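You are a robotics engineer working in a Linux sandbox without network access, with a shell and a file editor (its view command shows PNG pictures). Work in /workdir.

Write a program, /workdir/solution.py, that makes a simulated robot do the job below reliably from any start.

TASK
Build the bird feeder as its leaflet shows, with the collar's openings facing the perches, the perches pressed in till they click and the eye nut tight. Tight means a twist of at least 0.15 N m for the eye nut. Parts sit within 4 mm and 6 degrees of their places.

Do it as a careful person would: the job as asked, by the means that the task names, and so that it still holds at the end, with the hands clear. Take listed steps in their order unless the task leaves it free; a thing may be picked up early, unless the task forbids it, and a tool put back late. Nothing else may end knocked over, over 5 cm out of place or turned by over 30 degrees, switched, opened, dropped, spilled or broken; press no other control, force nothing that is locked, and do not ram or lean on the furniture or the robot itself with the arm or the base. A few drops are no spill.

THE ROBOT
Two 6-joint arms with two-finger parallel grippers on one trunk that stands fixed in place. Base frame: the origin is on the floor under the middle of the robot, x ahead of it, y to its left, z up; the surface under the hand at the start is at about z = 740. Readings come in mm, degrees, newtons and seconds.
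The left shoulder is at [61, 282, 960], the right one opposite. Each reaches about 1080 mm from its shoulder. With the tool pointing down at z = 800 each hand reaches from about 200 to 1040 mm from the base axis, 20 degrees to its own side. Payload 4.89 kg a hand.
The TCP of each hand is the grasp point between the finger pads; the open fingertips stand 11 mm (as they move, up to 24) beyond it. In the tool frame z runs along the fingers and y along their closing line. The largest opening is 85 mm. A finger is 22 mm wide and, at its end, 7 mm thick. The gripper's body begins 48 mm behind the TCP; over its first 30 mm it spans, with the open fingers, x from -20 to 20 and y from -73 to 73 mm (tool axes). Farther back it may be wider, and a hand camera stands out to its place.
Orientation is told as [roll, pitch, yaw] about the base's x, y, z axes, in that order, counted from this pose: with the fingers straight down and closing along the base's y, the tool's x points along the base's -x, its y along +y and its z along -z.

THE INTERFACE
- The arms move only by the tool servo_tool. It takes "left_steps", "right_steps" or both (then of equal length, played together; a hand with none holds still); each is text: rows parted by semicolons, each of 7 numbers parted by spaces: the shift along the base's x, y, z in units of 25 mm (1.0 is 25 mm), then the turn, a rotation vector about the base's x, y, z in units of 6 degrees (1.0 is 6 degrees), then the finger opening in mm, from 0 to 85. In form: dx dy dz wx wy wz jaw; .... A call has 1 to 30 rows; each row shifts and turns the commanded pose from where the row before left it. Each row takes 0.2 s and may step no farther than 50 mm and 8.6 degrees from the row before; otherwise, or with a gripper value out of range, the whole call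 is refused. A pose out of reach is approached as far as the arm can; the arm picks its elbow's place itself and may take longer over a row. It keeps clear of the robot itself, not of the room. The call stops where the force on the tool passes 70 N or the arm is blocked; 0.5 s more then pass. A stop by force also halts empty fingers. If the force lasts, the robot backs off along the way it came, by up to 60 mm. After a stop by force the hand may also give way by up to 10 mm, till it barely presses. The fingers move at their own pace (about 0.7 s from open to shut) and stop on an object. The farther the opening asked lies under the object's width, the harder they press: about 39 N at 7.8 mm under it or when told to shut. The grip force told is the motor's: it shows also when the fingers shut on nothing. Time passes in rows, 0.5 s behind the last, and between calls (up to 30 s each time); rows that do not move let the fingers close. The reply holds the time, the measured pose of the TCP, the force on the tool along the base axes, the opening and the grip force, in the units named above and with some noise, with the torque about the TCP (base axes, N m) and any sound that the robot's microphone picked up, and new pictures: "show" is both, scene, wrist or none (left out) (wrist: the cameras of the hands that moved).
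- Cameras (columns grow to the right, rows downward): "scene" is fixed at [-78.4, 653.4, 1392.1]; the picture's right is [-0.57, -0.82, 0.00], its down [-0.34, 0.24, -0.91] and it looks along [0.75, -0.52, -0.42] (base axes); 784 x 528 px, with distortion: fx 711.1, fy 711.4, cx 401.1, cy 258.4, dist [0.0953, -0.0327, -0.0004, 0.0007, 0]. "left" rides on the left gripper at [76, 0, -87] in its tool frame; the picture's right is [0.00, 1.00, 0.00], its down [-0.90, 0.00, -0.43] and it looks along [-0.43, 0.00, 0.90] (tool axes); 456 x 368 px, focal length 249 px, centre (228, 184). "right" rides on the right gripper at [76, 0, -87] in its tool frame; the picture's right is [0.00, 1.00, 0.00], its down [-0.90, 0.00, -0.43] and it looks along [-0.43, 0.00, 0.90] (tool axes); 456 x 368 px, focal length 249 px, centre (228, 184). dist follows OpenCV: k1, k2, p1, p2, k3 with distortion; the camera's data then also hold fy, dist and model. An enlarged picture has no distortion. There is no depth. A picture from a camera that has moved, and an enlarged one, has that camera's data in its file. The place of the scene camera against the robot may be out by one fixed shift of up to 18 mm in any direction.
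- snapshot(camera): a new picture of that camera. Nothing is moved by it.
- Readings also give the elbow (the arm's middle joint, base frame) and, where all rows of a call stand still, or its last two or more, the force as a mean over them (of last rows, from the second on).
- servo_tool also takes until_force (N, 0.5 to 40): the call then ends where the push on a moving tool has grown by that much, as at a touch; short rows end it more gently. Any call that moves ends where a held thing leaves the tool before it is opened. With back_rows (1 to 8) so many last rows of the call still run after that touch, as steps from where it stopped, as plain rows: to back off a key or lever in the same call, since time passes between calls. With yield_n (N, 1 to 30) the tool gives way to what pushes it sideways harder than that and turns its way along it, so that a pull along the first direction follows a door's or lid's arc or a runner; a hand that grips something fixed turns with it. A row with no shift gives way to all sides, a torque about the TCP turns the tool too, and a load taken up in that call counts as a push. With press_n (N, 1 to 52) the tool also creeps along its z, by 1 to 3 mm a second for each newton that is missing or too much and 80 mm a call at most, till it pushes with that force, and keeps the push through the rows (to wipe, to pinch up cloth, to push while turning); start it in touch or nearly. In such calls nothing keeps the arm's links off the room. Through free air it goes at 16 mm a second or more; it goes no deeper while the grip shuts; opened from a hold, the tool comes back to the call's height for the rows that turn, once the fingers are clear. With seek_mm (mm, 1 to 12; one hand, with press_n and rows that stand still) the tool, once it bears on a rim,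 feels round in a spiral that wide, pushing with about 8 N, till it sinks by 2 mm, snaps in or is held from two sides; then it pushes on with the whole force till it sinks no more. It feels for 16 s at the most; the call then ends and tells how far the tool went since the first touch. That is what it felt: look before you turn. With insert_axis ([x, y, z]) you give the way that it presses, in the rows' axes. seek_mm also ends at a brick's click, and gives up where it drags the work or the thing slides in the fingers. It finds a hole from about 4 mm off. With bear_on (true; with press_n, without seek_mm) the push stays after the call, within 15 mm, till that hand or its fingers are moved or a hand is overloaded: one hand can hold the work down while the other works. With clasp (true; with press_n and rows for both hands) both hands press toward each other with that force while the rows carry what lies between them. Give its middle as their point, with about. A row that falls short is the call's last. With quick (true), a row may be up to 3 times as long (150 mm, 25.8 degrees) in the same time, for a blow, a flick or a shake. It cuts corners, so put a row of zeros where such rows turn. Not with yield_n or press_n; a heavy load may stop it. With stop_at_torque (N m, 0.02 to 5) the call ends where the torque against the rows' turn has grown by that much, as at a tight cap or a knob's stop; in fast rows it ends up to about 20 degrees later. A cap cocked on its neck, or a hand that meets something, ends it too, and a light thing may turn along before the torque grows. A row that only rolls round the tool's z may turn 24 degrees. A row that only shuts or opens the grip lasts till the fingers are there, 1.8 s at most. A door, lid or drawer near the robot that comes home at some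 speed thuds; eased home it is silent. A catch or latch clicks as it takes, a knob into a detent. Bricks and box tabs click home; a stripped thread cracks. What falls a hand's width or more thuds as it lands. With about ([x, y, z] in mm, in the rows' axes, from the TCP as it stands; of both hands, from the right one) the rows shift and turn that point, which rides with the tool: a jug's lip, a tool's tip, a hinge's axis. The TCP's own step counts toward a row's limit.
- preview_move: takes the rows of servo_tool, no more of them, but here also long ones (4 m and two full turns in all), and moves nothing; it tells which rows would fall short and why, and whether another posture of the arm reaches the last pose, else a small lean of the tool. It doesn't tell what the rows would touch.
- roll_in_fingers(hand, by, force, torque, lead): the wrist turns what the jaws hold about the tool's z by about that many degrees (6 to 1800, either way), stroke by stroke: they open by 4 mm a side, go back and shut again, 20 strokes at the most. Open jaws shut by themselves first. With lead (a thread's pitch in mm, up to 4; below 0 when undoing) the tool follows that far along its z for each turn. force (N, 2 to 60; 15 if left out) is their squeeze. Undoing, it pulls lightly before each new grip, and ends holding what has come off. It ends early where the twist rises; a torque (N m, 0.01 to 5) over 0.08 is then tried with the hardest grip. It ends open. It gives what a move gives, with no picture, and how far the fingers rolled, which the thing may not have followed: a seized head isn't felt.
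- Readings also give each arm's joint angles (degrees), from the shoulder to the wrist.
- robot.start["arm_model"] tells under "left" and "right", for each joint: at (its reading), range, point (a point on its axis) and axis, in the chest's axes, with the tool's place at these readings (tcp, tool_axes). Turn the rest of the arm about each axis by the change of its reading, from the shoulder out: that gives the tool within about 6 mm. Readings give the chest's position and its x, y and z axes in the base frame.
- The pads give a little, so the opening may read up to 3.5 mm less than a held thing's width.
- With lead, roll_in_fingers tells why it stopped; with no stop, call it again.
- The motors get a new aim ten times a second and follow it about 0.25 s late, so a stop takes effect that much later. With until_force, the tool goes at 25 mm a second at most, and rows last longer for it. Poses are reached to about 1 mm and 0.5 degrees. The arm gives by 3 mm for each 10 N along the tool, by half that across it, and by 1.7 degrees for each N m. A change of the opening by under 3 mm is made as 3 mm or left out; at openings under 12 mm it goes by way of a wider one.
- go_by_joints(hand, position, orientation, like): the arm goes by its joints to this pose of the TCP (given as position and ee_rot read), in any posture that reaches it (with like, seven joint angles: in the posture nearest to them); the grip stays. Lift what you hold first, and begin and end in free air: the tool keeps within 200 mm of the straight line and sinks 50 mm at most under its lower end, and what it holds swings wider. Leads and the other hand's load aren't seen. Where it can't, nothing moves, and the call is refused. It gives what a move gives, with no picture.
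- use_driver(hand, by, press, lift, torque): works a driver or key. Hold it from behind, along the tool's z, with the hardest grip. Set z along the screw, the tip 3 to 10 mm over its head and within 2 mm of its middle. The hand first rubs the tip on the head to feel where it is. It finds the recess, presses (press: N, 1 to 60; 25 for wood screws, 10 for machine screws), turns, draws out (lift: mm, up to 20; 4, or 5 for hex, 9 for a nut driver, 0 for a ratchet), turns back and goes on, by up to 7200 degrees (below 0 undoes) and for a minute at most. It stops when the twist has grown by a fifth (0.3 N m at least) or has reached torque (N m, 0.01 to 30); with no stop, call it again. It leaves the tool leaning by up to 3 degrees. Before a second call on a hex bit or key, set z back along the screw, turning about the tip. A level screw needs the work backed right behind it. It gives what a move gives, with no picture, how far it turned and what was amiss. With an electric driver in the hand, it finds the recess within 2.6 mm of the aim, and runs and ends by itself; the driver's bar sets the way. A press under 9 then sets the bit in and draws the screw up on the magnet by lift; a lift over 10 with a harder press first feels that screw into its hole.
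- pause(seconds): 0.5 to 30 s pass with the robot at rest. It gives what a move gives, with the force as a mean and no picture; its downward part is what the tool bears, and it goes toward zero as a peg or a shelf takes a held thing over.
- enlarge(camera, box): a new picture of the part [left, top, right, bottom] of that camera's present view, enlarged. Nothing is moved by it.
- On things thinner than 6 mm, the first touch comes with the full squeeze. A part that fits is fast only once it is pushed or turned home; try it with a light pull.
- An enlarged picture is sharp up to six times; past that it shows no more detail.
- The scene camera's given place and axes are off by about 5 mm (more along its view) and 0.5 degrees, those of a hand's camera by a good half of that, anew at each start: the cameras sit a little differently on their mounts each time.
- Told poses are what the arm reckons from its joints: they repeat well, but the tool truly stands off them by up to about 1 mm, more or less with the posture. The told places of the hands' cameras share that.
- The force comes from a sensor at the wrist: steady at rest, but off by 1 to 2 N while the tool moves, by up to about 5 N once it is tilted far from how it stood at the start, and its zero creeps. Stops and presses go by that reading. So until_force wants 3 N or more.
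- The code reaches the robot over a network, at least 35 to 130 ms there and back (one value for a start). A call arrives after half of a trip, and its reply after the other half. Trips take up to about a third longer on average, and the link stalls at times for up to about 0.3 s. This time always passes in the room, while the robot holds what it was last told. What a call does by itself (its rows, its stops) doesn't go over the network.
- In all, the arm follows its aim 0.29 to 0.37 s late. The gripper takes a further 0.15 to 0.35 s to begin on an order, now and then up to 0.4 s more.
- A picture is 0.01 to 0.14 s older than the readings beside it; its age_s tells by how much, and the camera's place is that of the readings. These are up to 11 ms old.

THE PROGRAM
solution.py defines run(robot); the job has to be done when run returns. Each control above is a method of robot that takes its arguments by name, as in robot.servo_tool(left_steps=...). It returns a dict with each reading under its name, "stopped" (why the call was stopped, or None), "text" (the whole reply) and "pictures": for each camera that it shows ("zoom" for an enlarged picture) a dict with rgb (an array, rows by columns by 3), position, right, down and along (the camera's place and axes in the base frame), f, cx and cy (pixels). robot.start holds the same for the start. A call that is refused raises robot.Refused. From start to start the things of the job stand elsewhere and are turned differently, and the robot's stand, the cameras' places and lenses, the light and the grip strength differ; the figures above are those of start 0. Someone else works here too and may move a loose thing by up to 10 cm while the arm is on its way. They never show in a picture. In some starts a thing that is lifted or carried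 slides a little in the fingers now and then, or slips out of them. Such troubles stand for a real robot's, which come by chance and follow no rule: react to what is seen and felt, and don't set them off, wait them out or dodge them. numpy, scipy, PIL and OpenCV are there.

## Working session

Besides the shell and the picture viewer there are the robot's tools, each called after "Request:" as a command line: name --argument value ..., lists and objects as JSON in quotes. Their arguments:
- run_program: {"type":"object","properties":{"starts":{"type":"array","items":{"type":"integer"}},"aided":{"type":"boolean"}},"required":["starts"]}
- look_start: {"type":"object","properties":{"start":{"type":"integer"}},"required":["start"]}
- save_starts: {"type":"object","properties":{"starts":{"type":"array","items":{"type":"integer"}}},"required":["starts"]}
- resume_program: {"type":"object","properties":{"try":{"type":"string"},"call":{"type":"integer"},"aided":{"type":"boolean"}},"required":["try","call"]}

Start 0 reads:
time_s: 0.0
left_position: [554.8, 289.6, 1060.3]
left_ee_rot: [0.0, 0.0, 0.0]
left_ft_force: [0.0, 0.0, 0.0]
left_wrist_torque: [0.0, 0.0, 0.0]
left_finger_gap: 85.2
left_finger_force: 0.1
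left_joint angles: [-0.4, 1.4, 0.0, 100.7, 102.1, 90.0, -0.4]
left_elbow: [70.9, 412.9, 1385.1]
right_position: [674.8, -227.4, 1003.6]
right_ee_rot: [0.0, 0.0, 0.0]
right_ft_force: [0.0, 0.0, 0.0]
right_wrist_torque: [0.0, 0.0, 0.0]
right_finger_gap: 85.2
right_finger_force: 0.1
right_joint angles: [5.4, 21.2, 0.0, 85.1, 106.4, 90.0, 5.3]
right_elbow: [213.0, -399.0, 1356.0]
chest position: [0.0, 0.0, 960.1]
chest axes: [[1.0, 0.0, 0.0], [0.0, 1.0, 0.0], [0.0, 0.0, 1.0]]
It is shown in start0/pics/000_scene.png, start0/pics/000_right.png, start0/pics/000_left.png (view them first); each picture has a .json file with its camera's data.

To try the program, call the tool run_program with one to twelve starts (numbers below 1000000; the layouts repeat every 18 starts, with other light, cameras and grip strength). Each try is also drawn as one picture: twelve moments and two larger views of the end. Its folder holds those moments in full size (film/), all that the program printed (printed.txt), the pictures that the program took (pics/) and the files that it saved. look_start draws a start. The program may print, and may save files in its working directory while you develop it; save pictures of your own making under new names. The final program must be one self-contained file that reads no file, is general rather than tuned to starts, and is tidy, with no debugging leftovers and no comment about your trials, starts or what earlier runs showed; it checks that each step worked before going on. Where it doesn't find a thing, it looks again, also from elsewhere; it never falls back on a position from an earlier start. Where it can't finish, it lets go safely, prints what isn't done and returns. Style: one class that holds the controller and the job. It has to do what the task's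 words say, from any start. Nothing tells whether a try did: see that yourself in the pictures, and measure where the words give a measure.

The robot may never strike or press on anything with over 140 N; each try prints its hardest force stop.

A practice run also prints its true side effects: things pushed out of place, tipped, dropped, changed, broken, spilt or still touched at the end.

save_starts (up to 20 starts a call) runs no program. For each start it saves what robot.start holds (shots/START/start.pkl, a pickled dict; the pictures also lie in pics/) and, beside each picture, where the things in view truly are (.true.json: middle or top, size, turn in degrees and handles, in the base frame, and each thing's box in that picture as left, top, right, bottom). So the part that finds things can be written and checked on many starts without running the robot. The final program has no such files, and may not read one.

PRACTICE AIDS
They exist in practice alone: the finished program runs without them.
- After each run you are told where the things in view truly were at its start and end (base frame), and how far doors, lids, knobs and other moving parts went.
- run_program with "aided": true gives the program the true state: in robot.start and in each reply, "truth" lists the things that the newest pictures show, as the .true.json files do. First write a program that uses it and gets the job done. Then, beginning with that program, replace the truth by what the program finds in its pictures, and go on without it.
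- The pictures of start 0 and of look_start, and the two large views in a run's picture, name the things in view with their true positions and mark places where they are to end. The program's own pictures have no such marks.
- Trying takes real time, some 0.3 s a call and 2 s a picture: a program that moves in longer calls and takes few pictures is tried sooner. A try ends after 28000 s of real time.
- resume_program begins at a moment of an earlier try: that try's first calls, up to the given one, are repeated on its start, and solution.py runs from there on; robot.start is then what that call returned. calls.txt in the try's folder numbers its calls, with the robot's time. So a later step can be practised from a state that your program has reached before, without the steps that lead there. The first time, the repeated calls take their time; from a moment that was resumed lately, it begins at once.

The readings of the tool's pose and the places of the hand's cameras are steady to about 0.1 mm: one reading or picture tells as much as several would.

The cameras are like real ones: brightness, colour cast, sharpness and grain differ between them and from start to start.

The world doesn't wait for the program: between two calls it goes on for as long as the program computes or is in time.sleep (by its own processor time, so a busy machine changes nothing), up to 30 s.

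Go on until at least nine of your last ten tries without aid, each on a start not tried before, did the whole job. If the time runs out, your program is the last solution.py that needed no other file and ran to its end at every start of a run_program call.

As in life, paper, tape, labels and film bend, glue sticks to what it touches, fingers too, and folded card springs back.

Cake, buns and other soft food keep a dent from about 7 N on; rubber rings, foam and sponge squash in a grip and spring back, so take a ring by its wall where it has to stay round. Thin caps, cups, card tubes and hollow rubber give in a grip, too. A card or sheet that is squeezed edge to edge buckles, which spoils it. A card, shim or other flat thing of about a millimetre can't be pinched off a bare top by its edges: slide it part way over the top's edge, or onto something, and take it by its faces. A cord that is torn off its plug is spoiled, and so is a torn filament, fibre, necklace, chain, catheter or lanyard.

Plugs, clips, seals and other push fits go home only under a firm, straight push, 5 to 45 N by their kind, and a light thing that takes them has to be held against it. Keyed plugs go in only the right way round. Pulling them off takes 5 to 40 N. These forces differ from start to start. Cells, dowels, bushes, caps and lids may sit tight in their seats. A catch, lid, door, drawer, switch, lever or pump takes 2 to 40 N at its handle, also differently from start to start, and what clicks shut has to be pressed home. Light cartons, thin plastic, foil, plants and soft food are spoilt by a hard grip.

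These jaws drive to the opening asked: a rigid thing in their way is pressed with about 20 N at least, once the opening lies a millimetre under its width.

```bash
cd /workdir; ls -laR . | head -50; cat start0/pics/*.json; nproc; free -g; python3 -c "import cv2, scipy, numpy; print(cv2.__version__, scipy.__version__, numpy.__version__)"
```

```text
.:
total 16
drwxr-xr-x  4 agent agent 4096 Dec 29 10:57 .
drwxr-xr-x 22 root  root  4096 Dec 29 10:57 ..
drwxr-xr-x  2 agent agent 4096 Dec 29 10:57 pics
drwxr-xr-x  3 agent agent 4096 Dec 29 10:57 start0

./pics:
total 8
drwxr-xr-x 2 agent agent 4096 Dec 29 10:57 .
drwxr-xr-x 4 agent agent 4096 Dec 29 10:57 ..

./start0:
total 12
drwxr-xr-x 3 agent agent 4096 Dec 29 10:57 .
drwxr-xr-x 4 agent agent 4096 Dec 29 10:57 ..
drwxr-xr-x 2 agent agent 4096 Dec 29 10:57 pics

./start0/pics:
total 896
drwxr-xr-x 2 agent agent   4096 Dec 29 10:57 .
drwxr-xr-x 3 agent agent   4096 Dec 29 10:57 ..
-rw-r--r-- 1 agent agent    192 Jan  1  1970 000_left.json
-rw-r--r-- 1 agent agent 204673 Jan  1  1970 000_left.png
-rw-r--r-- 1 agent agent    193 Jan  1  1970 000_right.json
-rw-r--r-- 1 agent agent 202348 Jan  1  1970 000_right.png
-rw-r--r-- 1 agent agent    275 Jan  1  1970 000_scene.json
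-rw-r--r-- 1 agent agent 484583 Jan  1  1970 000_scene.png
{"position": [477.7, 289.8, 1145.9], "right": [-0.0003, 1.0, -0.0001], "down": [0.9024, 0.0004, 0.431], "along": [0.431, 0.0002, -0.9024], "f": 249.4, "cx": 228.0, "cy": 184.0, "age_s": 0.015}{"position": [598.2, -228.6, 1089.7], "right": [-0.001, 1.0, 0.0002], "down": [0.9024, 0.0008, 0.4309], "along": [0.4309, 0.0006, -0.9024], "f": 249.4, "cx": 228.0, "cy": 184.0, "age_s": 0.023}{"position": [-78.4, 653.4, 1392.1], "right": [-0.5678, -0.8232, 0.0], "down": [-0.3422, 0.236, -0.9095], "along": [0.7487, -0.5164, -0.4157], "f": 711.1, "cx": 401.1, "cy": 258.4, "fy": 711.4, "dist": [0.0953, -0.0327, -0.0004, 0.0007, 0], "model": "radial", "age_s": 0.018}2
               total        used        free      shared  buff/cache   available
Mem:               3           0           3           0           0           3
Swap:              0           0           0
4.12.0 1.16.1 2.3.5
```

View /workdir/start0/pics/000_scene.png

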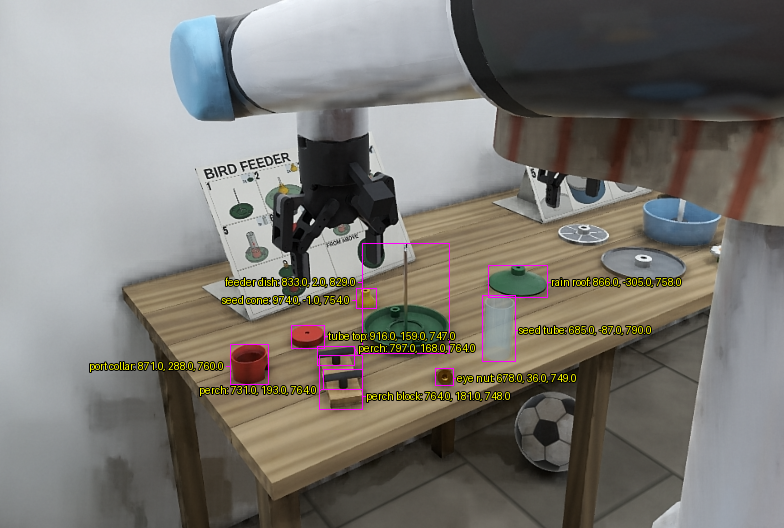

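View /workdir/start0/pics/000_right.png

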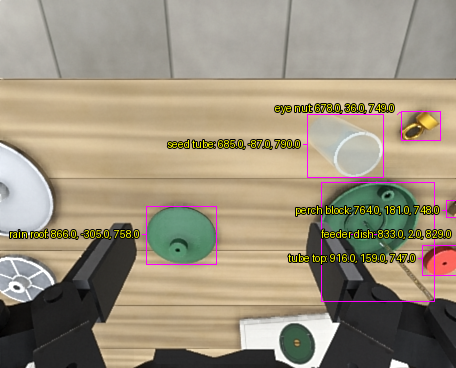

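View /workdir/start0/pics/000_left.png

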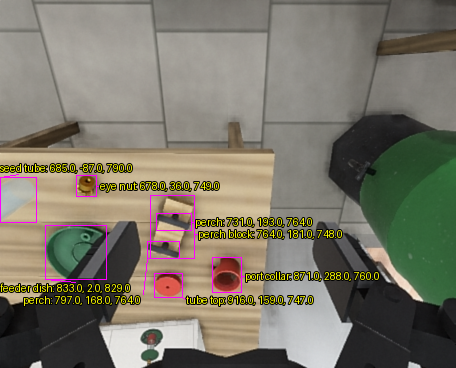

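Request:
save_starts --starts '[0,1,2,3,4,5,6,7,8,9,10,11,12,13,14,15,16,17]'

```text
shots/0: start.pkl, pics/000_scene.true.json, pics/000_right.true.json, pics/000_left.true.json
shots/1: start.pkl, pics/000_scene.true.json, pics/000_right.true.json, pics/000_left.true.json
shots/2: start.pkl, pics/000_scene.true.json, pics/000_right.true.json, pics/000_left.true.json
shots/3: start.pkl, pics/000_scene.true.json, pics/000_right.true.json, pics/000_left.true.json
shots/4: start.pkl, pics/000_scene.true.json, pics/000_right.true.json, pics/000_left.true.json
shots/5: start.pkl, pics/000_scene.true.json, pics/000_right.true.json, pics/000_left.true.json
shots/6: start.pkl, pics/000_scene.true.json, pics/000_right.true.json, pics/000_left.true.json
shots/7: start.pkl, pics/000_scene.true.json, pics/000_right.true.json, pics/000_left.true.json
shots/8: start.pkl, pics/000_scene.true.json, pics/000_right.true.json, pics/000_left.true.json
shots/9: start.pkl, pics/000_scene.true.json, pics/000_right.true.json, pics/000_left.true.json
shots/10: start.pkl, pics/000_scene.true.json, pics/000_right.true.json, pics/000_left.true.json
shots/11: start.pkl, pics/000_scene.true.json, pics/000_right.true.json, pics/000_left.true.json
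shots/12: start.pkl, pics/000_scene.true.json, pics/000_right.true.json, pics/000_left.true.json
shots/13: start.pkl, pics/000_scene.true.json, pics/000_right.true.json, pics/000_left.true.json
shots/14: start.pkl, pics/000_scene.true.json, pics/000_right.true.json, pics/000_left.true.json
shots/15: start.pkl, pics/000_scene.true.json, pics/000_right.true.json, pics/000_left.true.json
shots/16: start.pkl, pics/000_scene.true.json, pics/000_right.true.json, pics/000_left.true.json
shots/17: start.pkl, pics/000_scene.true.json, pics/000_right.true.json, pics/000_left.true.json
```

Request:
look_start --start 1

```text
time_s: 0.0
left_position: [695.2, 298.0, 982.0]
left_ee_rot: [0.0, 0.0, 0.0]
left_ft_force: [0.0, 0.0, 0.0]
left_wrist_torque: [0.0, 0.0, 0.0]
left_finger_gap: 85.1
left_finger_force: 0.0
left_joint angles: [-1.1, 22.5, 0.0, 86.7, 109.2, 90.0, -1.1]
left_elbow: [223.0, 416.1, 1353.0]
right_position: [719.4, -328.6, 999.3]
right_ee_rot: [0.0, 0.0, 0.0]
right_ft_force: [0.0, 0.0, 0.0]
right_wrist_torque: [0.0, 0.0, 0.0]
right_finger_gap: 85.1
right_finger_force: 0.2
right_joint angles: [-3.7, 24.3, 0.0, 81.4, 105.7, 90.0, -3.7]
right_elbow: [235.1, -423.9, 1347.0]
chest position: [-0.1, -0.1, 960.1]
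chest axes: [[1.0, 0.0, 0.0], [0.0, 1.0, 0.0], [0.0, 0.0, 1.0]]
pictures: runs/002_start1/pics/000_scene.png, runs/002_start1/pics/000_right.png, runs/002_start1/pics/000_left.png
```

```bash
cd /workdir; ls shots/0 shots/0/pics; cat shots/0/pics/000_scene.true.json; echo; cat shots/0/pics/000_right.true.json; echo; python3 -c "
import pickle
d=pickle.load(open('shots/0/start.pkl','rb'))
for k,v in d.items():
    if k=='pictures':
        for c,p in v.items(): print(c,{a:(b if a!='rgb' else b.shape) for a,b in p.items()})
    else: print(k,v)
"
```

```text
shots/0:
pics
start.pkl

shots/0/pics:
000_left.json
000_left.png
000_left.true.json
000_right.json
000_right.png
000_right.true.json
000_scene.json
000_scene.png
000_scene.true.json
{"time_s": 0.0, "things": [{"name": "feeder dish", "centre": [833.0, 2.0, 829.0], "size": [156.0, 156.0, 178.0], "yaw": -15.0, "tilt": 0, "foot_top_z": [740.0, 918.0], "box": [362, 243, 449, 353]}, {"name": "seed cone", "centre": [974.0, -1.0, 754.0], "size": [39.0, 39.0, 28.0], "yaw": 25.0, "tilt": 0, "foot_top_z": [740.0, 768.0], "box": [356, 288, 376, 308]}, {"name": "port collar", "centre": [871.0, 288.0, 760.0], "size": [58.0, 58.0, 40.0], "yaw": 53.0, "tilt": 0, "foot_top_z": [740.0, 780.0], "box": [230, 344, 268, 384]}, {"name": "seed tube", "centre": [685.0, -87.0, 790.0], "size": [50.0, 50.0, 100.0], "yaw": 111.0, "tilt": 0, "foot_top_z": [740.0, 840.0], "box": [482, 295, 515, 361]}, {"name": "tube top", "centre": [916.0, 159.0, 747.0], "size": [58.0, 58.0, 14.0], "yaw": -160.0, "tilt": 0, "foot_top_z": [740.0, 754.0], "box": [291, 325, 324, 348]}, {"name": "rain roof", "centre": [866.0, -305.0, 758.0], "size": [120.0, 120.0, 37.0], "yaw": 115.0, "tilt": 0, "foot_top_z": [740.0, 777.0], "box": [488, 265, 547, 297]}, {"name": "perch",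 "centre": [731.0, 193.0, 764.0], "size": [14.0, 60.0, 36.0], "yaw": -21.0, "tilt": 0, "foot_top_z": [746.0, 782.0], "box": [323, 369, 362, 389]}, {"name": "perch", "centre": [797.0, 168.0, 764.0], "size": [14.0, 60.0, 36.0], "yaw": -21.0, "tilt": 0, "foot_top_z": [746.0, 782.0], "box": [317, 346, 354, 365]}, {"name": "eye nut", "centre": [678.0, 36.0, 749.0], "size": [30.0, 25.0, 42.0], "yaw": 61.0, "tilt": 109, "foot_top_z": [728.0, 770.0], "box": [435, 368, 453, 385]}, {"name": "perch block", "centre": [764.0, 181.0, 748.0], "size": [50.0, 130.0, 16.0], "yaw": -111.0, "tilt": 0, "foot_top_z": [740.0, 756.0], "box": [319, 355, 362, 409]}]}
{"time_s": 0.0, "things": [{"name": "feeder dish", "centre": [833.0, 2.0, 829.0], "size": [156.0, 156.0, 178.0], "yaw": -15.0, "tilt": 0, "foot_top_z": [740.0, 918.0], "box": [321, 182, 434, 301]}, {"name": "seed cone", "centre": [974.0, -1.0, 754.0], "size": [39.0, 39.0, 28.0], "yaw": 25.0, "tilt": 0, "foot_top_z": [740.0, 768.0]}, {"name": "port collar", "centre": [871.0, 288.0, 760.0], "size": [58.0, 58.0, 40.0], "yaw": 53.0, "tilt": 0, "foot_top_z": [740.0, 780.0]}, {"name": "seed tube", "centre": [685.0, -87.0, 790.0], "size": [50.0, 50.0, 100.0], "yaw": 111.0, "tilt": 0, "foot_top_z": [740.0, 840.0], "box": [307, 114, 383, 177]}, {"name": "tube top", "centre": [916.0, 159.0, 747.0], "size": [58.0, 58.0, 14.0], "yaw": -160.0, "tilt": 0, "foot_top_z": [740.0, 754.0], "box": [422, 245, 456, 275]}, {"name": "rain roof", "centre": [866.0, -305.0, 758.0], "size": [120.0, 120.0, 37.0], "yaw": 115.0, "tilt": 0, "foot_top_z": [740.0, 777.0], "box": [146, 206, 216, 264]}, {"name": "perch", "centre": [731.0, 193.0, 764.0], "size": [14.0, 60.0, 36.0], "yaw": -21.0, "tilt": 0, "foot_top_z": [746.0, 782.0]}, {"name": "perch", "centre": [797.0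, 168.0, 764.0], "size": [14.0, 60.0, 36.0], "yaw": -21.0, "tilt": 0, "foot_top_z": [746.0, 782.0]}, {"name": "eye nut", "centre": [678.0, 36.0, 749.0], "size": [30.0, 25.0, 42.0], "yaw": 61.0, "tilt": 109, "foot_top_z": [728.0, 770.0], "box": [401, 111, 440, 140]}, {"name": "perch block", "centre": [764.0, 181.0, 748.0], "size": [50.0, 130.0, 16.0], "yaw": -111.0, "tilt": 0, "foot_top_z": [740.0, 756.0], "box": [446, 200, 456, 217]}]}
stopped None
text time_s: 0.0
left_position: [554.8, 289.6, 1060.3]
left_ee_rot: [0.0, 0.0, 0.0]
left_ft_force: [0.0, 0.0, 0.0]
left_wrist_torque: [0.0, 0.0, 0.0]
left_finger_gap: 85.2
left_finger_force: 0.1
left_joint angles: [-0.4, 1.4, 0.0, 100.7, 102.1, 90.0, -0.4]
left_elbow: [70.9, 412.9, 1385.1]
right_position: [674.8, -227.4, 1003.6]
right_ee_rot: [0.0, 0.0, 0.0]
right_ft_force: [0.0, 0.0, 0.0]
right_wrist_torque: [0.0, 0.0, 0.0]
right_finger_gap: 85.2
right_finger_force: 0.1
right_joint angles: [5.4, 21.2, 0.0, 85.1, 106.4, 90.0, 5.3]
right_elbow: [213.0, -399.0, 1356.0]
chest position: [0.0, 0.0, 960.1]
chest axes: [[1.0, 0.0, 0.0], [0.0, 1.0, 0.0], [0.0, 0.0, 1.0]]
time_s 0.0
left_position [554.8, 289.6, 1060.3]
left_ee_rot [0.0, 0.0, 0.0]
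left_ft_force [0.0, 0.0, 0.0]
left_wrist_torque [0.0, 0.0, 0.0]
left_finger_gap 85.2
left_finger_force 0.1
left_joint angles [-0.4, 1.4, 0.0, 100.7, 102.1, 90.0, -0.4]
left_elbow [70.9, 412.9, 1385.1]
right_position [674.8, -227.4, 1003.6]
right_ee_rot [0.0, 0.0, 0.0]
right_ft_force [0.0, 0.0, 0.0]
right_wrist_torque [0.0, 0.0, 0.0]
right_finger_gap 85.2
right_finger_force 0.1
right_joint angles [5.4, 21.2, 0.0, 85.1, 106.4, 90.0, 5.3]
right_elbow [213.0, -399.0, 1356.0]
chest position [0.0, 0.0, 960.1]
chest axes [[1.0, 0.0, 0.0], [0.0, 1.0, 0.0], [0.0, 0.0, 1.0]]
scene {'position': array([ -78.4,  653.4, 1392.1]), 'right': array([-0.5678, -0.8232,  0.    ]), 'down': array([-0.3422,  0.236 , -0.9095]), 'along': array([ 0.7487, -0.5164, -0.4157]), 'f': 711.1, 'cx': 401.1, 'cy': 258.4, 'fy': 711.4, 'dist': array([ 0.0953, -0.0327, -0.0004,  0.0007,  0.    ]), 'model': 'radial', 'age_s': 0.018, 'rgb': (528, 784, 3)}
right {'position': array([ 598.2, -228.6, 1089.7]), 'right': array([-1.e-03,  1.e+00,  2.e-04]), 'down': array([9.024e-01, 8.000e-04, 4.309e-01]), 'along': array([ 4.309e-01,  6.000e-04, -9.024e-01]), 'f': 249.4, 'cx': 228.0, 'cy': 184.0, 'age_s': 0.023, 'rgb': (368, 456, 3)}
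left {'position': array([ 477.7,  289.8, 1145.9]), 'right': array([-3.e-04,  1.e+00, -1.e-04]), 'down': array([9.024e-01, 4.000e-04, 4.310e-01]), 'along': array([ 4.310e-01,  2.000e-04, -9.024e-01]), 'f': 249.4, 'cx': 228.0, 'cy': 184.0, 'age_s': 0.015, 'rgb': (368, 456, 3)}
arm_model {'left': {'at': [-0.42, 1.44, 0.0, 100.73, 102.14, 89.99, -0.41], 'range': [[-170.0, 170.0], [-95.0, 112.0], [0.0, 0.0], [2.0, 164.0], [-66.0, 273.0], [-170.0, 170.0], [-175.0, 175.0]], 'point': [[60.0, 420.0, 0.0], [61.0, 282.0, 0.0], [61.0, 282.0, 0.0], [70.7, 413.1, 424.9], [453.9, 415.9, 342.3], [454.8, 288.9, 342.3], [554.8, 289.6, 242.2]], 'axis': [[0.0, 0.0, -1.0], [-0.0072, 1.0, 0.0], [0.0, 0.0, 0.0], [-0.0072, 1.0, 0.0], [0.0072, -1.0, 0.0], [1.0, 0.0072, -0.0004], [0.0004, 0.0003, 1.0]], 'slides': [False, False, False, False, False, False, False], 'tcp': [554.7, 289.5, 100.2], 'tool_axes': [[-1.0, 0.0, 0.0004], [0.0, 1.0, -0.0003], [-0.0004, -0.0003, -1.0]]}, 'right': {'at': [5.37, 21.24, 0.0, 85.13, 106.38, 90.01, 5.32], 'range': [[-170.0, 170.0], [-95.0, 112.0], [0.0, 0.0], [2.0, 164.0], [-66.0, 273.0], [-170.0, 170.0], [-175.0, 175.0]], 'point': [[60.0, -420.0, 0.0], [47.1, -282.6, 0.0], [47.1, -282.6, 0.0], [212.7, -398.6, 396.1], [587.1, -363.4, 285.6], [575.2, -236.9, 285.6], [674.8, -227.6, 185.6]], 'axis': [[0.0, 0.0, 1.0], [-0.0936, 0.9956, 0.0], [0.0, 0.0, 0.0], [-0.0936, 0.9956, 0.0], [0.0936, -0.9956, 0.0], [-0.9956, -0.0936, 0.0], [0.0, -0.0002, -1.0]], 'slides': [False, False, False, False, False, False, False], 'tcp': [674.8, -227.6, 43.5], 'tool_axes': [[-1.0, -0.0009, 0.0], [-0.0009, 1.0, -0.0002], [0.0, -0.0002, -1.0]]}}
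```

View /workdir/runs/002_start1/pics/000_scene.png

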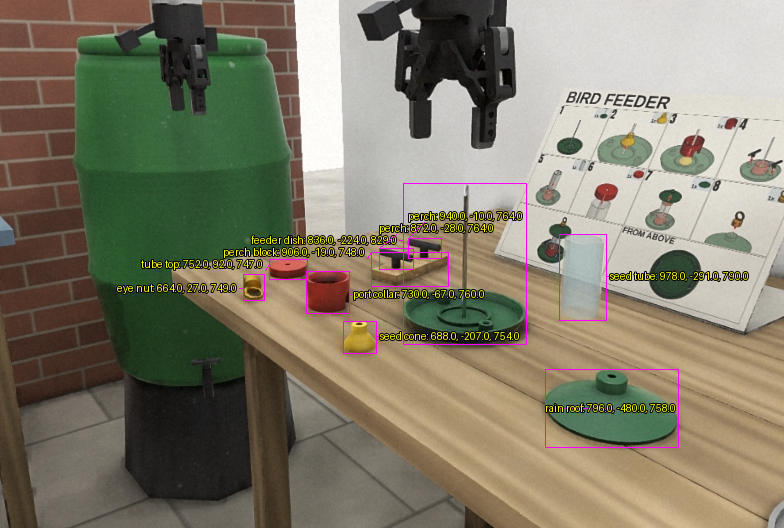

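```bash
cd /workdir; mkdir -p scratch; cat > scratch/sheet.py <<'E'
import pickle, json, numpy as np, cv2
for grp in range(3):
    ims=[]
    for s in range(grp*6,grp*6+6):
        d=pickle.load(open(f'shots/{s}/start.pkl','rb'))
        im=d['pictures']['scene']['rgb'][:,:,::-1].copy()
        cv2.putText(im,str(s),(10,30),0,1,(0,0,255),2)
        ims.append(im)
    cv2.imwrite(f'scratch/sheet{grp}.png',np.vstack([np.hstack(ims[i:i+2]) for i in (0,2,4)]))
for s in range(18):
    d=pickle.load(open(f'shots/{s}/start.pkl','rb'))
    th={}
    for c in ('scene','left','right'):
        for t in json.load(open(f'shots/{s}/pics/000_{c}.true.json'))['things']:
            th[(t['name'],tuple(t['centre']))]=t
    print(s,'L',d['left_position'],'R',d['right_position'],'cam',d['pictures']['scene']['position'], d['pictures']['scene']['f'], d['pictures']['left']['f'])
    print('   ','; '.join(f"{t['name']} {[int(v) for v in t['centre']]} y{int(t['yaw'])}"+(f" t{t['tilt']}" if t['tilt'] else '') for t in th.values()))
    if s in(0,1,2,3,4,5,6): print('   ',[(t['name'],t['size']) for t in th.values()])
E
python3 scratch/sheet.py
```

```text
0 L [554.8, 289.6, 1060.3] R [674.8, -227.4, 1003.6] cam [ -78.4  653.4 1392.1] 711.1 249.4
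    feeder dish [833, 2, 829] y-15; seed cone [974, -1, 754] y25; port collar [871, 288, 760] y53; seed tube [685, -87, 790] y111; tube top [916, 159, 747] y-160; rain roof [866, -305, 758] y115; perch [731, 193, 764] y-21; perch [797, 168, 764] y-21; eye nut [678, 36, 749] y61 t109; perch block [764, 181, 748] y-111
    [('feeder dish', [156.0, 156.0, 178.0]), ('seed cone', [39.0, 39.0, 28.0]), ('port collar', [58.0, 58.0, 40.0]), ('seed tube', [50.0, 50.0, 100.0]), ('tube top', [58.0, 58.0, 14.0]), ('rain roof', [120.0, 120.0, 37.0]), ('perch', [14.0, 60.0, 36.0]), ('perch', [14.0, 60.0, 36.0]), ('eye nut', [30.0, 25.0, 42.0]), ('perch block', [50.0, 130.0, 16.0])]
1 L [695.2, 298.0, 982.0] R [719.4, -328.6, 999.3] cam [ 278.1 -847.9 1078.2] 711.1 249.4
    feeder dish [836, -224, 829] y-104; seed cone [688, -207, 754] y86; port collar [730, -67, 760] y135; seed tube [978, -291, 790] y-159; tube top [752, 92, 747] y-49; rain roof [796, -480, 758] y153; perch [872, -28, 764] y14; perch [940, -10, 764] y14; eye nut [664, 27, 749] y-18 t109; perch block [906, -19, 748] y-76
    [('feeder dish', [156.0, 156.0, 178.0]), ('seed cone', [39.0, 39.0, 28.0]), ('port collar', [58.0, 58.0, 40.0]), ('seed tube', [50.0, 50.0, 100.0]), ('tube top', [58.0, 58.0, 14.0]), ('rain roof', [120.0, 120.0, 37.0]), ('perch', [14.0, 60.0, 36.0]), ('perch', [14.0, 60.0, 36.0]), ('eye nut', [30.0, 25.0, 42.0]), ('perch block', [50.0, 130.0, 16.0])]
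2 L [557.2, 299.9, 1056.9] R [522.8, -201.0, 1090.7] cam [  325.9 -1131.4  1388.3] 711.1 249.4
    feeder dish [856, -78, 829] y-50; seed cone [798, 95, 754] y32; port collar [688, 24, 760] y-164; seed tube [1022, -116, 790] y-91; tube top [995, 106, 747] y-87; rain roof [834, -386, 758] y74; perch [760, 221, 764] y-37; perch [816, 180, 764] y-37; eye nut [714, -221, 749] y8 t109; perch block [788, 200, 748] y-127
    [('feeder dish', [156.0, 156.0, 178.0]), ('seed cone', [39.0, 39.0, 28.0]), ('port collar', [58.0, 58.0, 40.0]), ('seed tube', [50.0, 50.0, 100.0]), ('tube top', [58.0, 58.0, 14.0]), ('rain roof', [120.0, 120.0, 37.0]), ('perch', [14.0, 60.0, 36.0]), ('perch', [14.0, 60.0, 36.0]), ('eye nut', [30.0, 25.0, 42.0]), ('perch block', [50.0, 130.0, 16.0])]
3 L [535.6, 164.8, 1028.8] R [699.0, -344.6, 1047.8] cam [ 525.1  667.3 1056.9] 711.1 249.4
    feeder dish [881, -103, 829] y121; seed cone [825, 60, 754] y33; port collar [697, 136, 760] y61; seed tube [723, -45, 790] y155; tube top [968, 101, 747] y4; rain roof [764, -335, 758] y-61; perch [799, 154, 764] y-6; perch [868, 147, 764] y-6; eye nut [667, -203, 748] y-87 t110; perch block [833, 150, 748] y-96; fountain top [775, -635, 750] y0
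    [('feeder dish', [156.0, 156.0, 178.0]), ('seed cone', [39.0, 39.0, 28.0]), ('port collar', [58.0, 58.0, 40.0]), ('seed tube', [50.0, 50.0, 100.0]), ('tube top', [58.0, 58.0, 14.0]), ('rain roof', [120.0, 120.0, 37.0]), ('perch', [14.0, 60.0, 36.0]), ('perch', [14.0, 60.0, 36.0]), ('eye nut', [30.0, 25.0, 42.0]), ('perch block', [50.0, 130.0, 16.0]), ('fountain top', [172.0, 172.0, 20.0])]
4 L [706.5, 276.0, 1007.0] R [689.7, -376.7, 1050.5] cam [  632.4 -1014.6  1078.2] 670.8 249.4
    feeder dish [882, -114, 829] y22; seed cone [778, 136, 754] y-111; port collar [697, 26, 760] y-103; seed tube [949, -299, 790] y164; tube top [692, 161, 747] y22; rain roof [780, -494, 758] y12; perch [795, 48, 764] y5; perch [865, 54, 764] y5; eye nut [768, -283, 749] y-37 t109; perch block [830, 51, 748] y-85
    [('feeder dish', [156.0, 156.0, 178.0]), ('seed cone', [39.0, 39.0, 28.0]), ('port collar', [58.0, 58.0, 40.0]), ('seed tube', [50.0, 50.0, 100.0]), ('tube top', [58.0, 58.0, 14.0]), ('rain roof', [120.0, 120.0, 37.0]), ('perch', [14.0, 60.0, 36.0]), ('perch', [14.0, 60.0, 36.0]), ('eye nut', [30.0, 25.0, 42.0]), ('perch block', [50.0, 130.0, 16.0])]
5 L [558.3, 290.5, 1078.5] R [653.9, -216.6, 1036.3] cam [ 537.   776.5 1057.2] 711.1 249.4
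    feeder dish [855, -90, 829] y-90; seed cone [697, 37, 754] y-18; port collar [884, 96, 760] y22; seed tube [989, -202, 790] y-135; tube top [979, 88, 747] y-77; rain roof [887, -343, 758] y43; perch [857, 195, 764] y8; perch [926, 204, 764] y8; eye nut [769, -251, 749] y15 t109
    [('feeder dish', [156.0, 156.0, 178.0]), ('seed cone', [39.0, 39.0, 28.0]), ('port collar', [58.0, 58.0, 40.0]), ('seed tube', [50.0, 50.0, 100.0]), ('tube top', [58.0, 58.0, 14.0]), ('rain roof', [120.0, 120.0, 37.0]), ('perch', [14.0, 60.0, 36.0]), ('perch', [14.0, 60.0, 36.0]), ('eye nut', [30.0, 25.0, 42.0])]
6 L [539.9, 266.8, 1075.7] R [635.5, -249.4, 1033.3] cam [ 268.1 -726.8 1251.1] 666.5 249.4
    feeder dish [890, -116, 829] y-102; seed cone [753, -166, 754] y139; port collar [721, -48, 760] y-110; seed tube [874, -269, 790] y-96; tube top [650, 52, 747] y-56; rain roof [740, -367, 758] y-101; perch [727, 151, 764] y16; perch [794, 171, 764] y16; eye nut [737, 66, 749] y108 t109; perch block [760, 161, 748] y-74
    [('feeder dish', [156.0, 156.0, 178.0]), ('seed cone', [39.0, 39.0, 28.0]), ('port collar', [58.0, 58.0, 40.0]), ('seed tube', [50.0, 50.0, 100.0]), ('tube top', [58.0, 58.0, 14.0]), ('rain roof', [120.0, 120.0, 37.0]), ('perch', [14.0, 60.0, 36.0]), ('perch', [14.0, 60.0, 36.0]), ('eye nut', [30.0, 25.0, 42.0]), ('perch block', [50.0, 130.0, 16.0])]
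7 L [528.2, 187.7, 1045.1] R [686.3, -328.4, 1014.5] cam [ 745.6  676.  1194.8] 640.1 249.4
    feeder dish [916, -180, 829] y163; seed cone [692, -47, 754] y120; port collar [1006, 104, 760] y155; seed tube [754, -145, 790] y5; tube top [698, 101, 747] y-105; rain roof [785, -375, 758] y60; perch [793, 22, 764] y33; perch [852, 59, 764] y33; eye nut [928, -349, 749] y-14 t109; perch block [822, 41, 748] y-57
8 L [551.7, 251.6, 1018.2] R [546.2, -268.3, 1068.4] cam [ 347.8 -714.1 1206.4] 653.4 249.4
    feeder dish [832, -51, 829] y-77; seed cone [908, 111, 754] y141; port collar [876, -207, 760] y-17; seed tube [968, -255, 790] y66; tube top [678, -117, 747] y-46; rain roof [774, -330, 758] y-100; perch [769, 203, 764] y34; perch [827, 242, 764] y34; eye nut [994, -71, 749] y-68 t109; perch block [798, 222, 748] y-56
9 L [509.4, 233.6, 1036.9] R [679.1, -337.2, 1015.1] cam [  10.9  908.2 1164. ] 711.1 249.4
    feeder dish [907, -77, 829] y-89; seed cone [787, 319, 754] y-29; port collar [891, 78, 760] y-42; seed tube [928, -249, 790] y24; tube top [729, -52, 747] y-69; rain roof [749, -275, 758] y-9; perch [712, 168, 764] y3; perch [782, 172, 764] y3; eye nut [801, 79, 749] y-15 t109; perch block [747, 170, 748] y-87; fountain top [775, -585, 750] y0
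10 L [591.1, 240.2, 987.6] R [689.0, -387.3, 985.4] cam [ 181.7  429.4 1124.7] 711.1 249.4
    feeder dish [825, -85, 829] y2; seed cone [818, 37, 754] y92; port collar [730, -223, 760] y-97; seed tube [968, -251, 790] y-159; tube top [942, 56, 747] y-176; rain roof [780, -372, 758] y90; perch [745, 172, 764] y15; perch [813, 190, 764] y15; eye nut [659, 0, 749] y-36 t109; perch block [779, 181, 748] y-75; fountain top [775, -635, 750] y0
11 L [524.9, 196.4, 1007.5] R [665.8, -260.8, 1034.3] cam [ 522.7 -892.7 1074. ] 682.6 249.4
    feeder dish [880, -108, 829] y-4; seed cone [771, 254, 754] y-105; port collar [733, -80, 760] y-33; seed tube [1040, -272, 790] y-109; tube top [698, 157, 747] y171; rain roof [805, -385, 758] y-122; perch [848, 73, 764] y15; perch [915, 91, 764] y15; eye nut [720, 31, 749] y-93 t109
12 L [537.4, 158.7, 978.3] R [554.1, -311.3, 1049.6] cam [ 365.8 -861.2 1121.2] 711.1 249.4
    feeder dish [855, -190, 829] y-90; seed cone [685, -371, 754] y-125; port collar [995, 17, 760] y65; seed tube [709, -195, 790] y164; tube top [873, -33, 747] y-118; rain roof [875, -407, 758] y73; perch [798, 94, 764] y-30; perch [859, 59, 764] y-30; eye nut [723, -54, 749] y-81 t109; perch block [829, 77, 748] y-120
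13 L [658.2, 209.5, 1006.0] R [656.7, -284.7, 1073.5] cam [ 556.6  655.1 1238.6] 647.5 249.4
    feeder dish [892, -108, 829] y-105; seed cone [859, 234, 754] y-155; port collar [709, -121, 760] y-65; seed tube [747, -211, 790] y91; tube top [881, 94, 747] y145; rain roof [922, -397, 758] y117; perch [716, 153, 764] y-22; perch [781, 127, 764] y-22; eye nut [676, 37, 749] y-69 t109; perch block [748, 140, 748] y-112
14 L [565.3, 289.4, 1018.6] R [569.7, -242.9, 1060.5] cam [ 640.   805.7 1178. ] 627.3 249.4
    feeder dish [910, 66, 829] y152; seed cone [709, -24, 754] y44; port collar [893, -115, 760] y111; seed tube [930, -199, 790] y-2; tube top [719, 116, 747] y-41; rain roof [877, -305, 758] y89; perch [691, 279, 764] y-36; perch [748, 238, 764] y-36; eye nut [658, -245, 749] y-92 t109; perch block [720, 258, 748] y-126
15 L [652.2, 298.1, 1068.0] R [535.7, -327.6, 1071.3] cam [ 455.5 -798.  1238.4] 693.6 249.4
    feeder dish [833, -203, 829] y-166; seed cone [983, -170, 754] y-137; port collar [842, 195, 760] y-173; seed tube [737, -390, 790] y-68; tube top [959, -38, 747] y-17; rain roof [903, -390, 758] y-3; perch [750, 51, 764] y5; perch [819, 57, 764] y5; eye nut [828, -62, 749] y-163 t109; perch block [785, 54, 748] y-85
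16 L [618.0, 266.7, 1009.0] R [651.8, -212.1, 1018.7] cam [ 346.5 -792.1 1058.1] 711.1 249.4
    feeder dish [865, -91, 829] y158; seed cone [994, 63, 754] y-169; port collar [689, -5, 760] y83; seed tube [897, -247, 790] y-77; tube top [712, 90, 747] y-106; rain roof [867, -389, 758] y-86; perch [825, 184, 764] y-18; perch [892, 163, 764] y-18; eye nut [872, 85, 749] y-173 t109; perch block [859, 173, 748] y-108
17 L [632.2, 305.5, 1002.4] R [520.1, -209.1, 1029.4] cam [ 595.3 -936.2 1060.5] 680.8 249.4
    feeder dish [811, -187, 829] y-102; seed cone [986, 35, 754] y84; port collar [869, 160, 760] y-76; seed tube [994, -119, 790] y19; tube top [879, -39, 747] y124; rain roof [817, -422, 758] y-64; perch [780, 55, 764] y0; perch [850, 55, 764] y0; eye nut [692, 18, 749] y102 t109; perch block [815, 55, 748] y-90
```

View /workdir/scratch/sheet0.png

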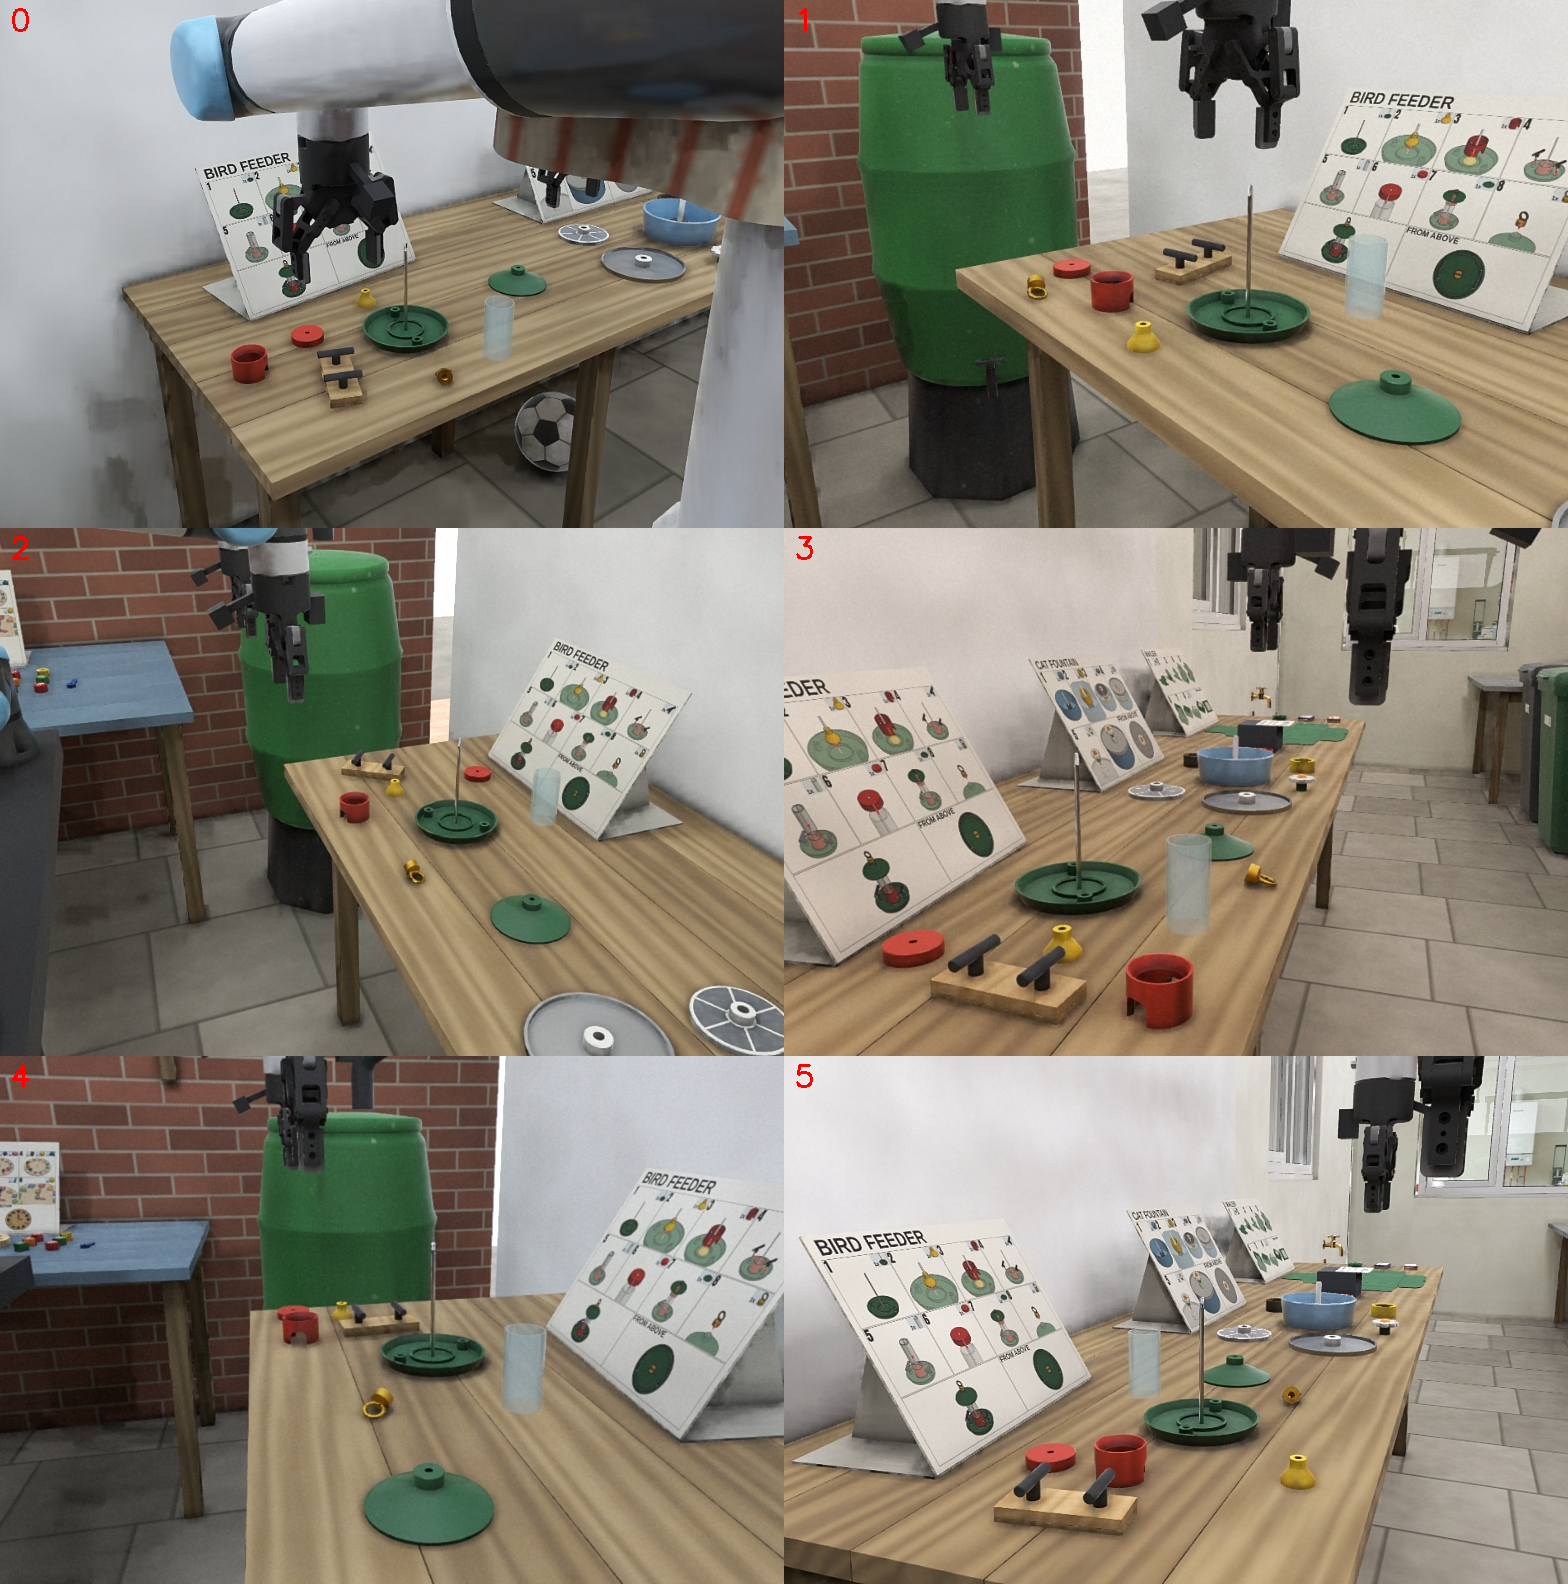

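```bash
cd /workdir; cat > solution.py <<'E'
import numpy as np, cv2
def run(robot):
    boxes=[[490,80,784,340],[550,95,670,175],[660,95,784,195],[520,160,640,230],[630,160,770,255],[510,205,630,285],[610,220,750,320]]
    for b in boxes:
        r=robot.enlarge(camera='scene',box=b)
        print(r['text'][-300:], r['pictures']['zoom']['rgb'].shape, {k:v for k,v in r['pictures']['zoom'].items() if k!='rgb'})
    for t in robot.start['truth']['things'] if isinstance(robot.start['truth'],dict) else robot.start['truth']:
        print(t)
    for b in [[400,270,530,350],[440,175,490,225],[230,255,290,310],[260,245,360,320],[335,312,385,360],[365,232,455,292],[540,360,685,450],[545,228,620,325]]:
        r=robot.enlarge(camera='scene',box=b)
E
```

```text
(no output)
```

Request:
run_program --starts '[1]' --aided true

```text
start 1: the program ran to its end; ended at 2 s after 15 calls; force stops 0; side effects: none; picture: runs/003_start1/film.png
truly, at the start (base frame, mm): feeder dish middle [836.0, -224.0, 829.0], turned -104.0 degrees; seed cone middle [688.0, -207.0, 754.0], turned 86.0 degrees; port collar middle [730.0, -67.0, 760.0], turned 135.0 degrees; seed tube middle [978.0, -291.0, 790.0], turned -159.0 degrees; tube top middle [752.0, 92.0, 747.0], turned -49.0 degrees; rain roof middle [796.0, -480.0, 758.0], turned 153.0 degrees; perch middle [872.0, -28.0, 764.0], turned 14.0 degrees; perch middle [940.0, -10.0, 764.0], turned 14.0 degrees; eye nut middle [664.0, 27.0, 749.0], turned -18.0 degrees; perch block middle [906.0, -19.0, 748.0], turned -76.0 degrees
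truly, at the end (base frame, mm): feeder dish middle [836.0, -224.0, 829.0], turned -104.0 degrees; seed cone middle [688.0, -207.0, 754.0], turned 86.0 degrees; port collar middle [730.0, -67.0, 760.0], turned 135.0 degrees; seed tube middle [978.0, -291.0, 790.0], turned -159.0 degrees; tube top middle [752.0, 92.0, 747.0], turned -49.0 degrees; rain roof middle [796.0, -480.0, 758.0], turned 153.0 degrees; perch middle [872.0, -28.0, 764.0], turned 14.0 degrees; perch middle [940.0, -10.0, 764.0], turned 14.0 degrees; eye nut middle [664.0, 27.0, 749.0], turned -18.0 degrees; perch block middle [906.0, -19.0, 748.0], turned -76.0 degrees
: array([ 278.1, -847.9, 1078.2]), 'right': array([ 0.802 , -0.5973,  0.    ]), 'down': array([-0.1685, -0.2263, -0.9594]), 'along': array([ 0.573 ,  0.7695, -0.2821]), 'f': 4727.5, 'cx': -786.8, 'cy': 682.1, 'age_s': 0.019}
5.61 times; it has an f, cx and cy of its own (527, 784, 3) {'position': array([ 278.1, -847.9, 1078.2]), 'right': array([ 0.802 , -0.5973,  0.    ]), 'down': array([-0.1685, -0.2263, -0.9594]), 'along': array([ 0.573 ,  0.7695, -0.2821]), 'f': 3991.3, 'cx': -1254.6, 'cy': 545.2, 'age_s': 0.023}
6.61 times; it has an f, cx and cy of its own (527, 784, 3) {'position': array([ 278.1, -847.9, 1078.2]), 'right': array([ 0.802 , -0.5973,  0.    ]), 'down': array([-0.1685, -0.2263, -0.9594]), 'along': array([ 0.573 ,  0.7695, -0.2821]), 'f': 4702.5, 'cx': -716.3, 'cy': 351.6, 'age_s': 0.017}
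5.32 times; it has an f, cx and cy of its own (527, 784, 3) {'position': array([ 278.1, -847.9, 1078.2]), 'right': array([ 0.802 , -0.5973,  0.    ]), 'down': array([-0.1685, -0.2263, -0.9594]), 'along': array([ 0.573 ,  0.7695, -0.2821]), 'f': 3783.0, 'cx': -1067.6, 'cy': 202.0, 'age_s': 0.033}
{'name': 'feeder dish', 'centre': [836.0, -224.0, 829.0], 'size': [156.0, 156.0, 178.0], 'yaw': -104.0, 'tilt': 0, 'foot_top_z': [740.0, 918.0]}
{'name': 'seed cone', 'centre': [688.0, -207.0, 754.0], 'size': [39.0, 39.0, 28.0], 'yaw': 86.0, 'tilt': 0, 'foot_top_z': [740.0, 768.0]}
{'name': 'port collar', 'centre': [730.0, -67.0, 760.0], 'size': [58.0, 58.0, 40.0], 'yaw': 135.0, 'tilt': 0, 'foot_top_z': [740.0, 780.0]}
{'name': 'seed tube', 'centre': [978.0, -291.0, 790.0], 'size': [50.0, 50.0, 100.0], 'yaw': -159.0, 'tilt': 0, 'foot_top_z': [740.0, 840.0]}
{'name': 'tube top', 'centre': [752.0, 92.0, 747.0], 'size': [58.0, 58.0, 14.0], 'yaw': -49.0, 'tilt': 0, 'foot_top_z': [740.0, 754.0]}
{'name': 'rain roof', 'centre': [796.0, -480.0, 758.0], 'size': [120.0, 120.0, 37.0], 'yaw': 153.0, 'tilt': 0, 'foot_top_z': [740.0, 777.0]}
{'name': 'perch', 'centre': [872.0, -28.0, 764.0], 'size': [14.0, 60.0, 36.0], 'yaw': 14.0, 'tilt': 0, 'foot_top_z': [746.0, 782.0]}
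{'name': 'perch', 'centre': [940.0, -10.0, 764.0], 'size': [14.0, 60.0, 36.0], 'yaw': 14.0, 'tilt': 0, 'foot_top_z': [746.0, 782.0]}
{'name': 'eye nut', 'centre': [664.0, 27.0, 749.0], 'size': [30.0, 25.0, 42.0], 'yaw': -18.0, 'tilt': 109, 'foot_top_z': [728.0, 770.0]}
{'name': 'perch block', 'centre': [906.0, -19.0, 748.0], 'size': [50.0, 130.0, 16.0], 'yaw': -76.0, 'tilt': 0, 'foot_top_z': [740.0, 756.0]}
```

```bash
cd /workdir; ls runs/003_start1 runs/003_start1/pics; cat > scratch/tile.py <<'E'
import sys, cv2, numpy as np
out=sys.argv[1]; nc=int(sys.argv[2]); fs=sys.argv[3:]
ims=[cv2.imread(f) for f in fs]
h=max(i.shape[0] for i in ims); w=max(i.shape[1] for i in ims)
nr=(len(ims)+nc-1)//nc
S=np.zeros((nr*h,nc*w,3),np.uint8)
for k,i in enumerate(ims):
    i=i.copy(); cv2.putText(i,fs[k].split('/')[-1][:-4],(4,14),0,0.45,(0,0,255),1)
    S[k//nc*h:k//nc*h+i.shape[0],k%nc*w:k%nc*w+i.shape[1]]=i
cv2.imwrite(out,S)
E
python3 scratch/tile.py scratch/a.png 2 $(ls runs/003_start1/pics/*zoom*.png | sed -n 2,7p); python3 scratch/tile.py scratch/b.png 2 $(ls runs/003_start1/pics/*zoom*.png | sed -n 8,15p)
```

```text
runs/003_start1:
calls.txt
film
film.png
pics
printed.txt
solution.py

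runs/003_start1/pics:
000_left.json
000_left.png
000_right.json
000_right.png
000_scene.json
000_scene.png
001_zoom.json
001_zoom.png
002_zoom.json
002_zoom.png
003_zoom.json
003_zoom.png
004_zoom.json
004_zoom.png
005_zoom.json
005_zoom.png
006_zoom.json
006_zoom.png
007_zoom.json
007_zoom.png
008_zoom.json
008_zoom.png
009_zoom.json
009_zoom.png
010_zoom.json
010_zoom.png
011_zoom.json
011_zoom.png
012_zoom.json
012_zoom.png
013_zoom.json
013_zoom.png
014_zoom.json
014_zoom.png
015_zoom.json
015_zoom.png
```

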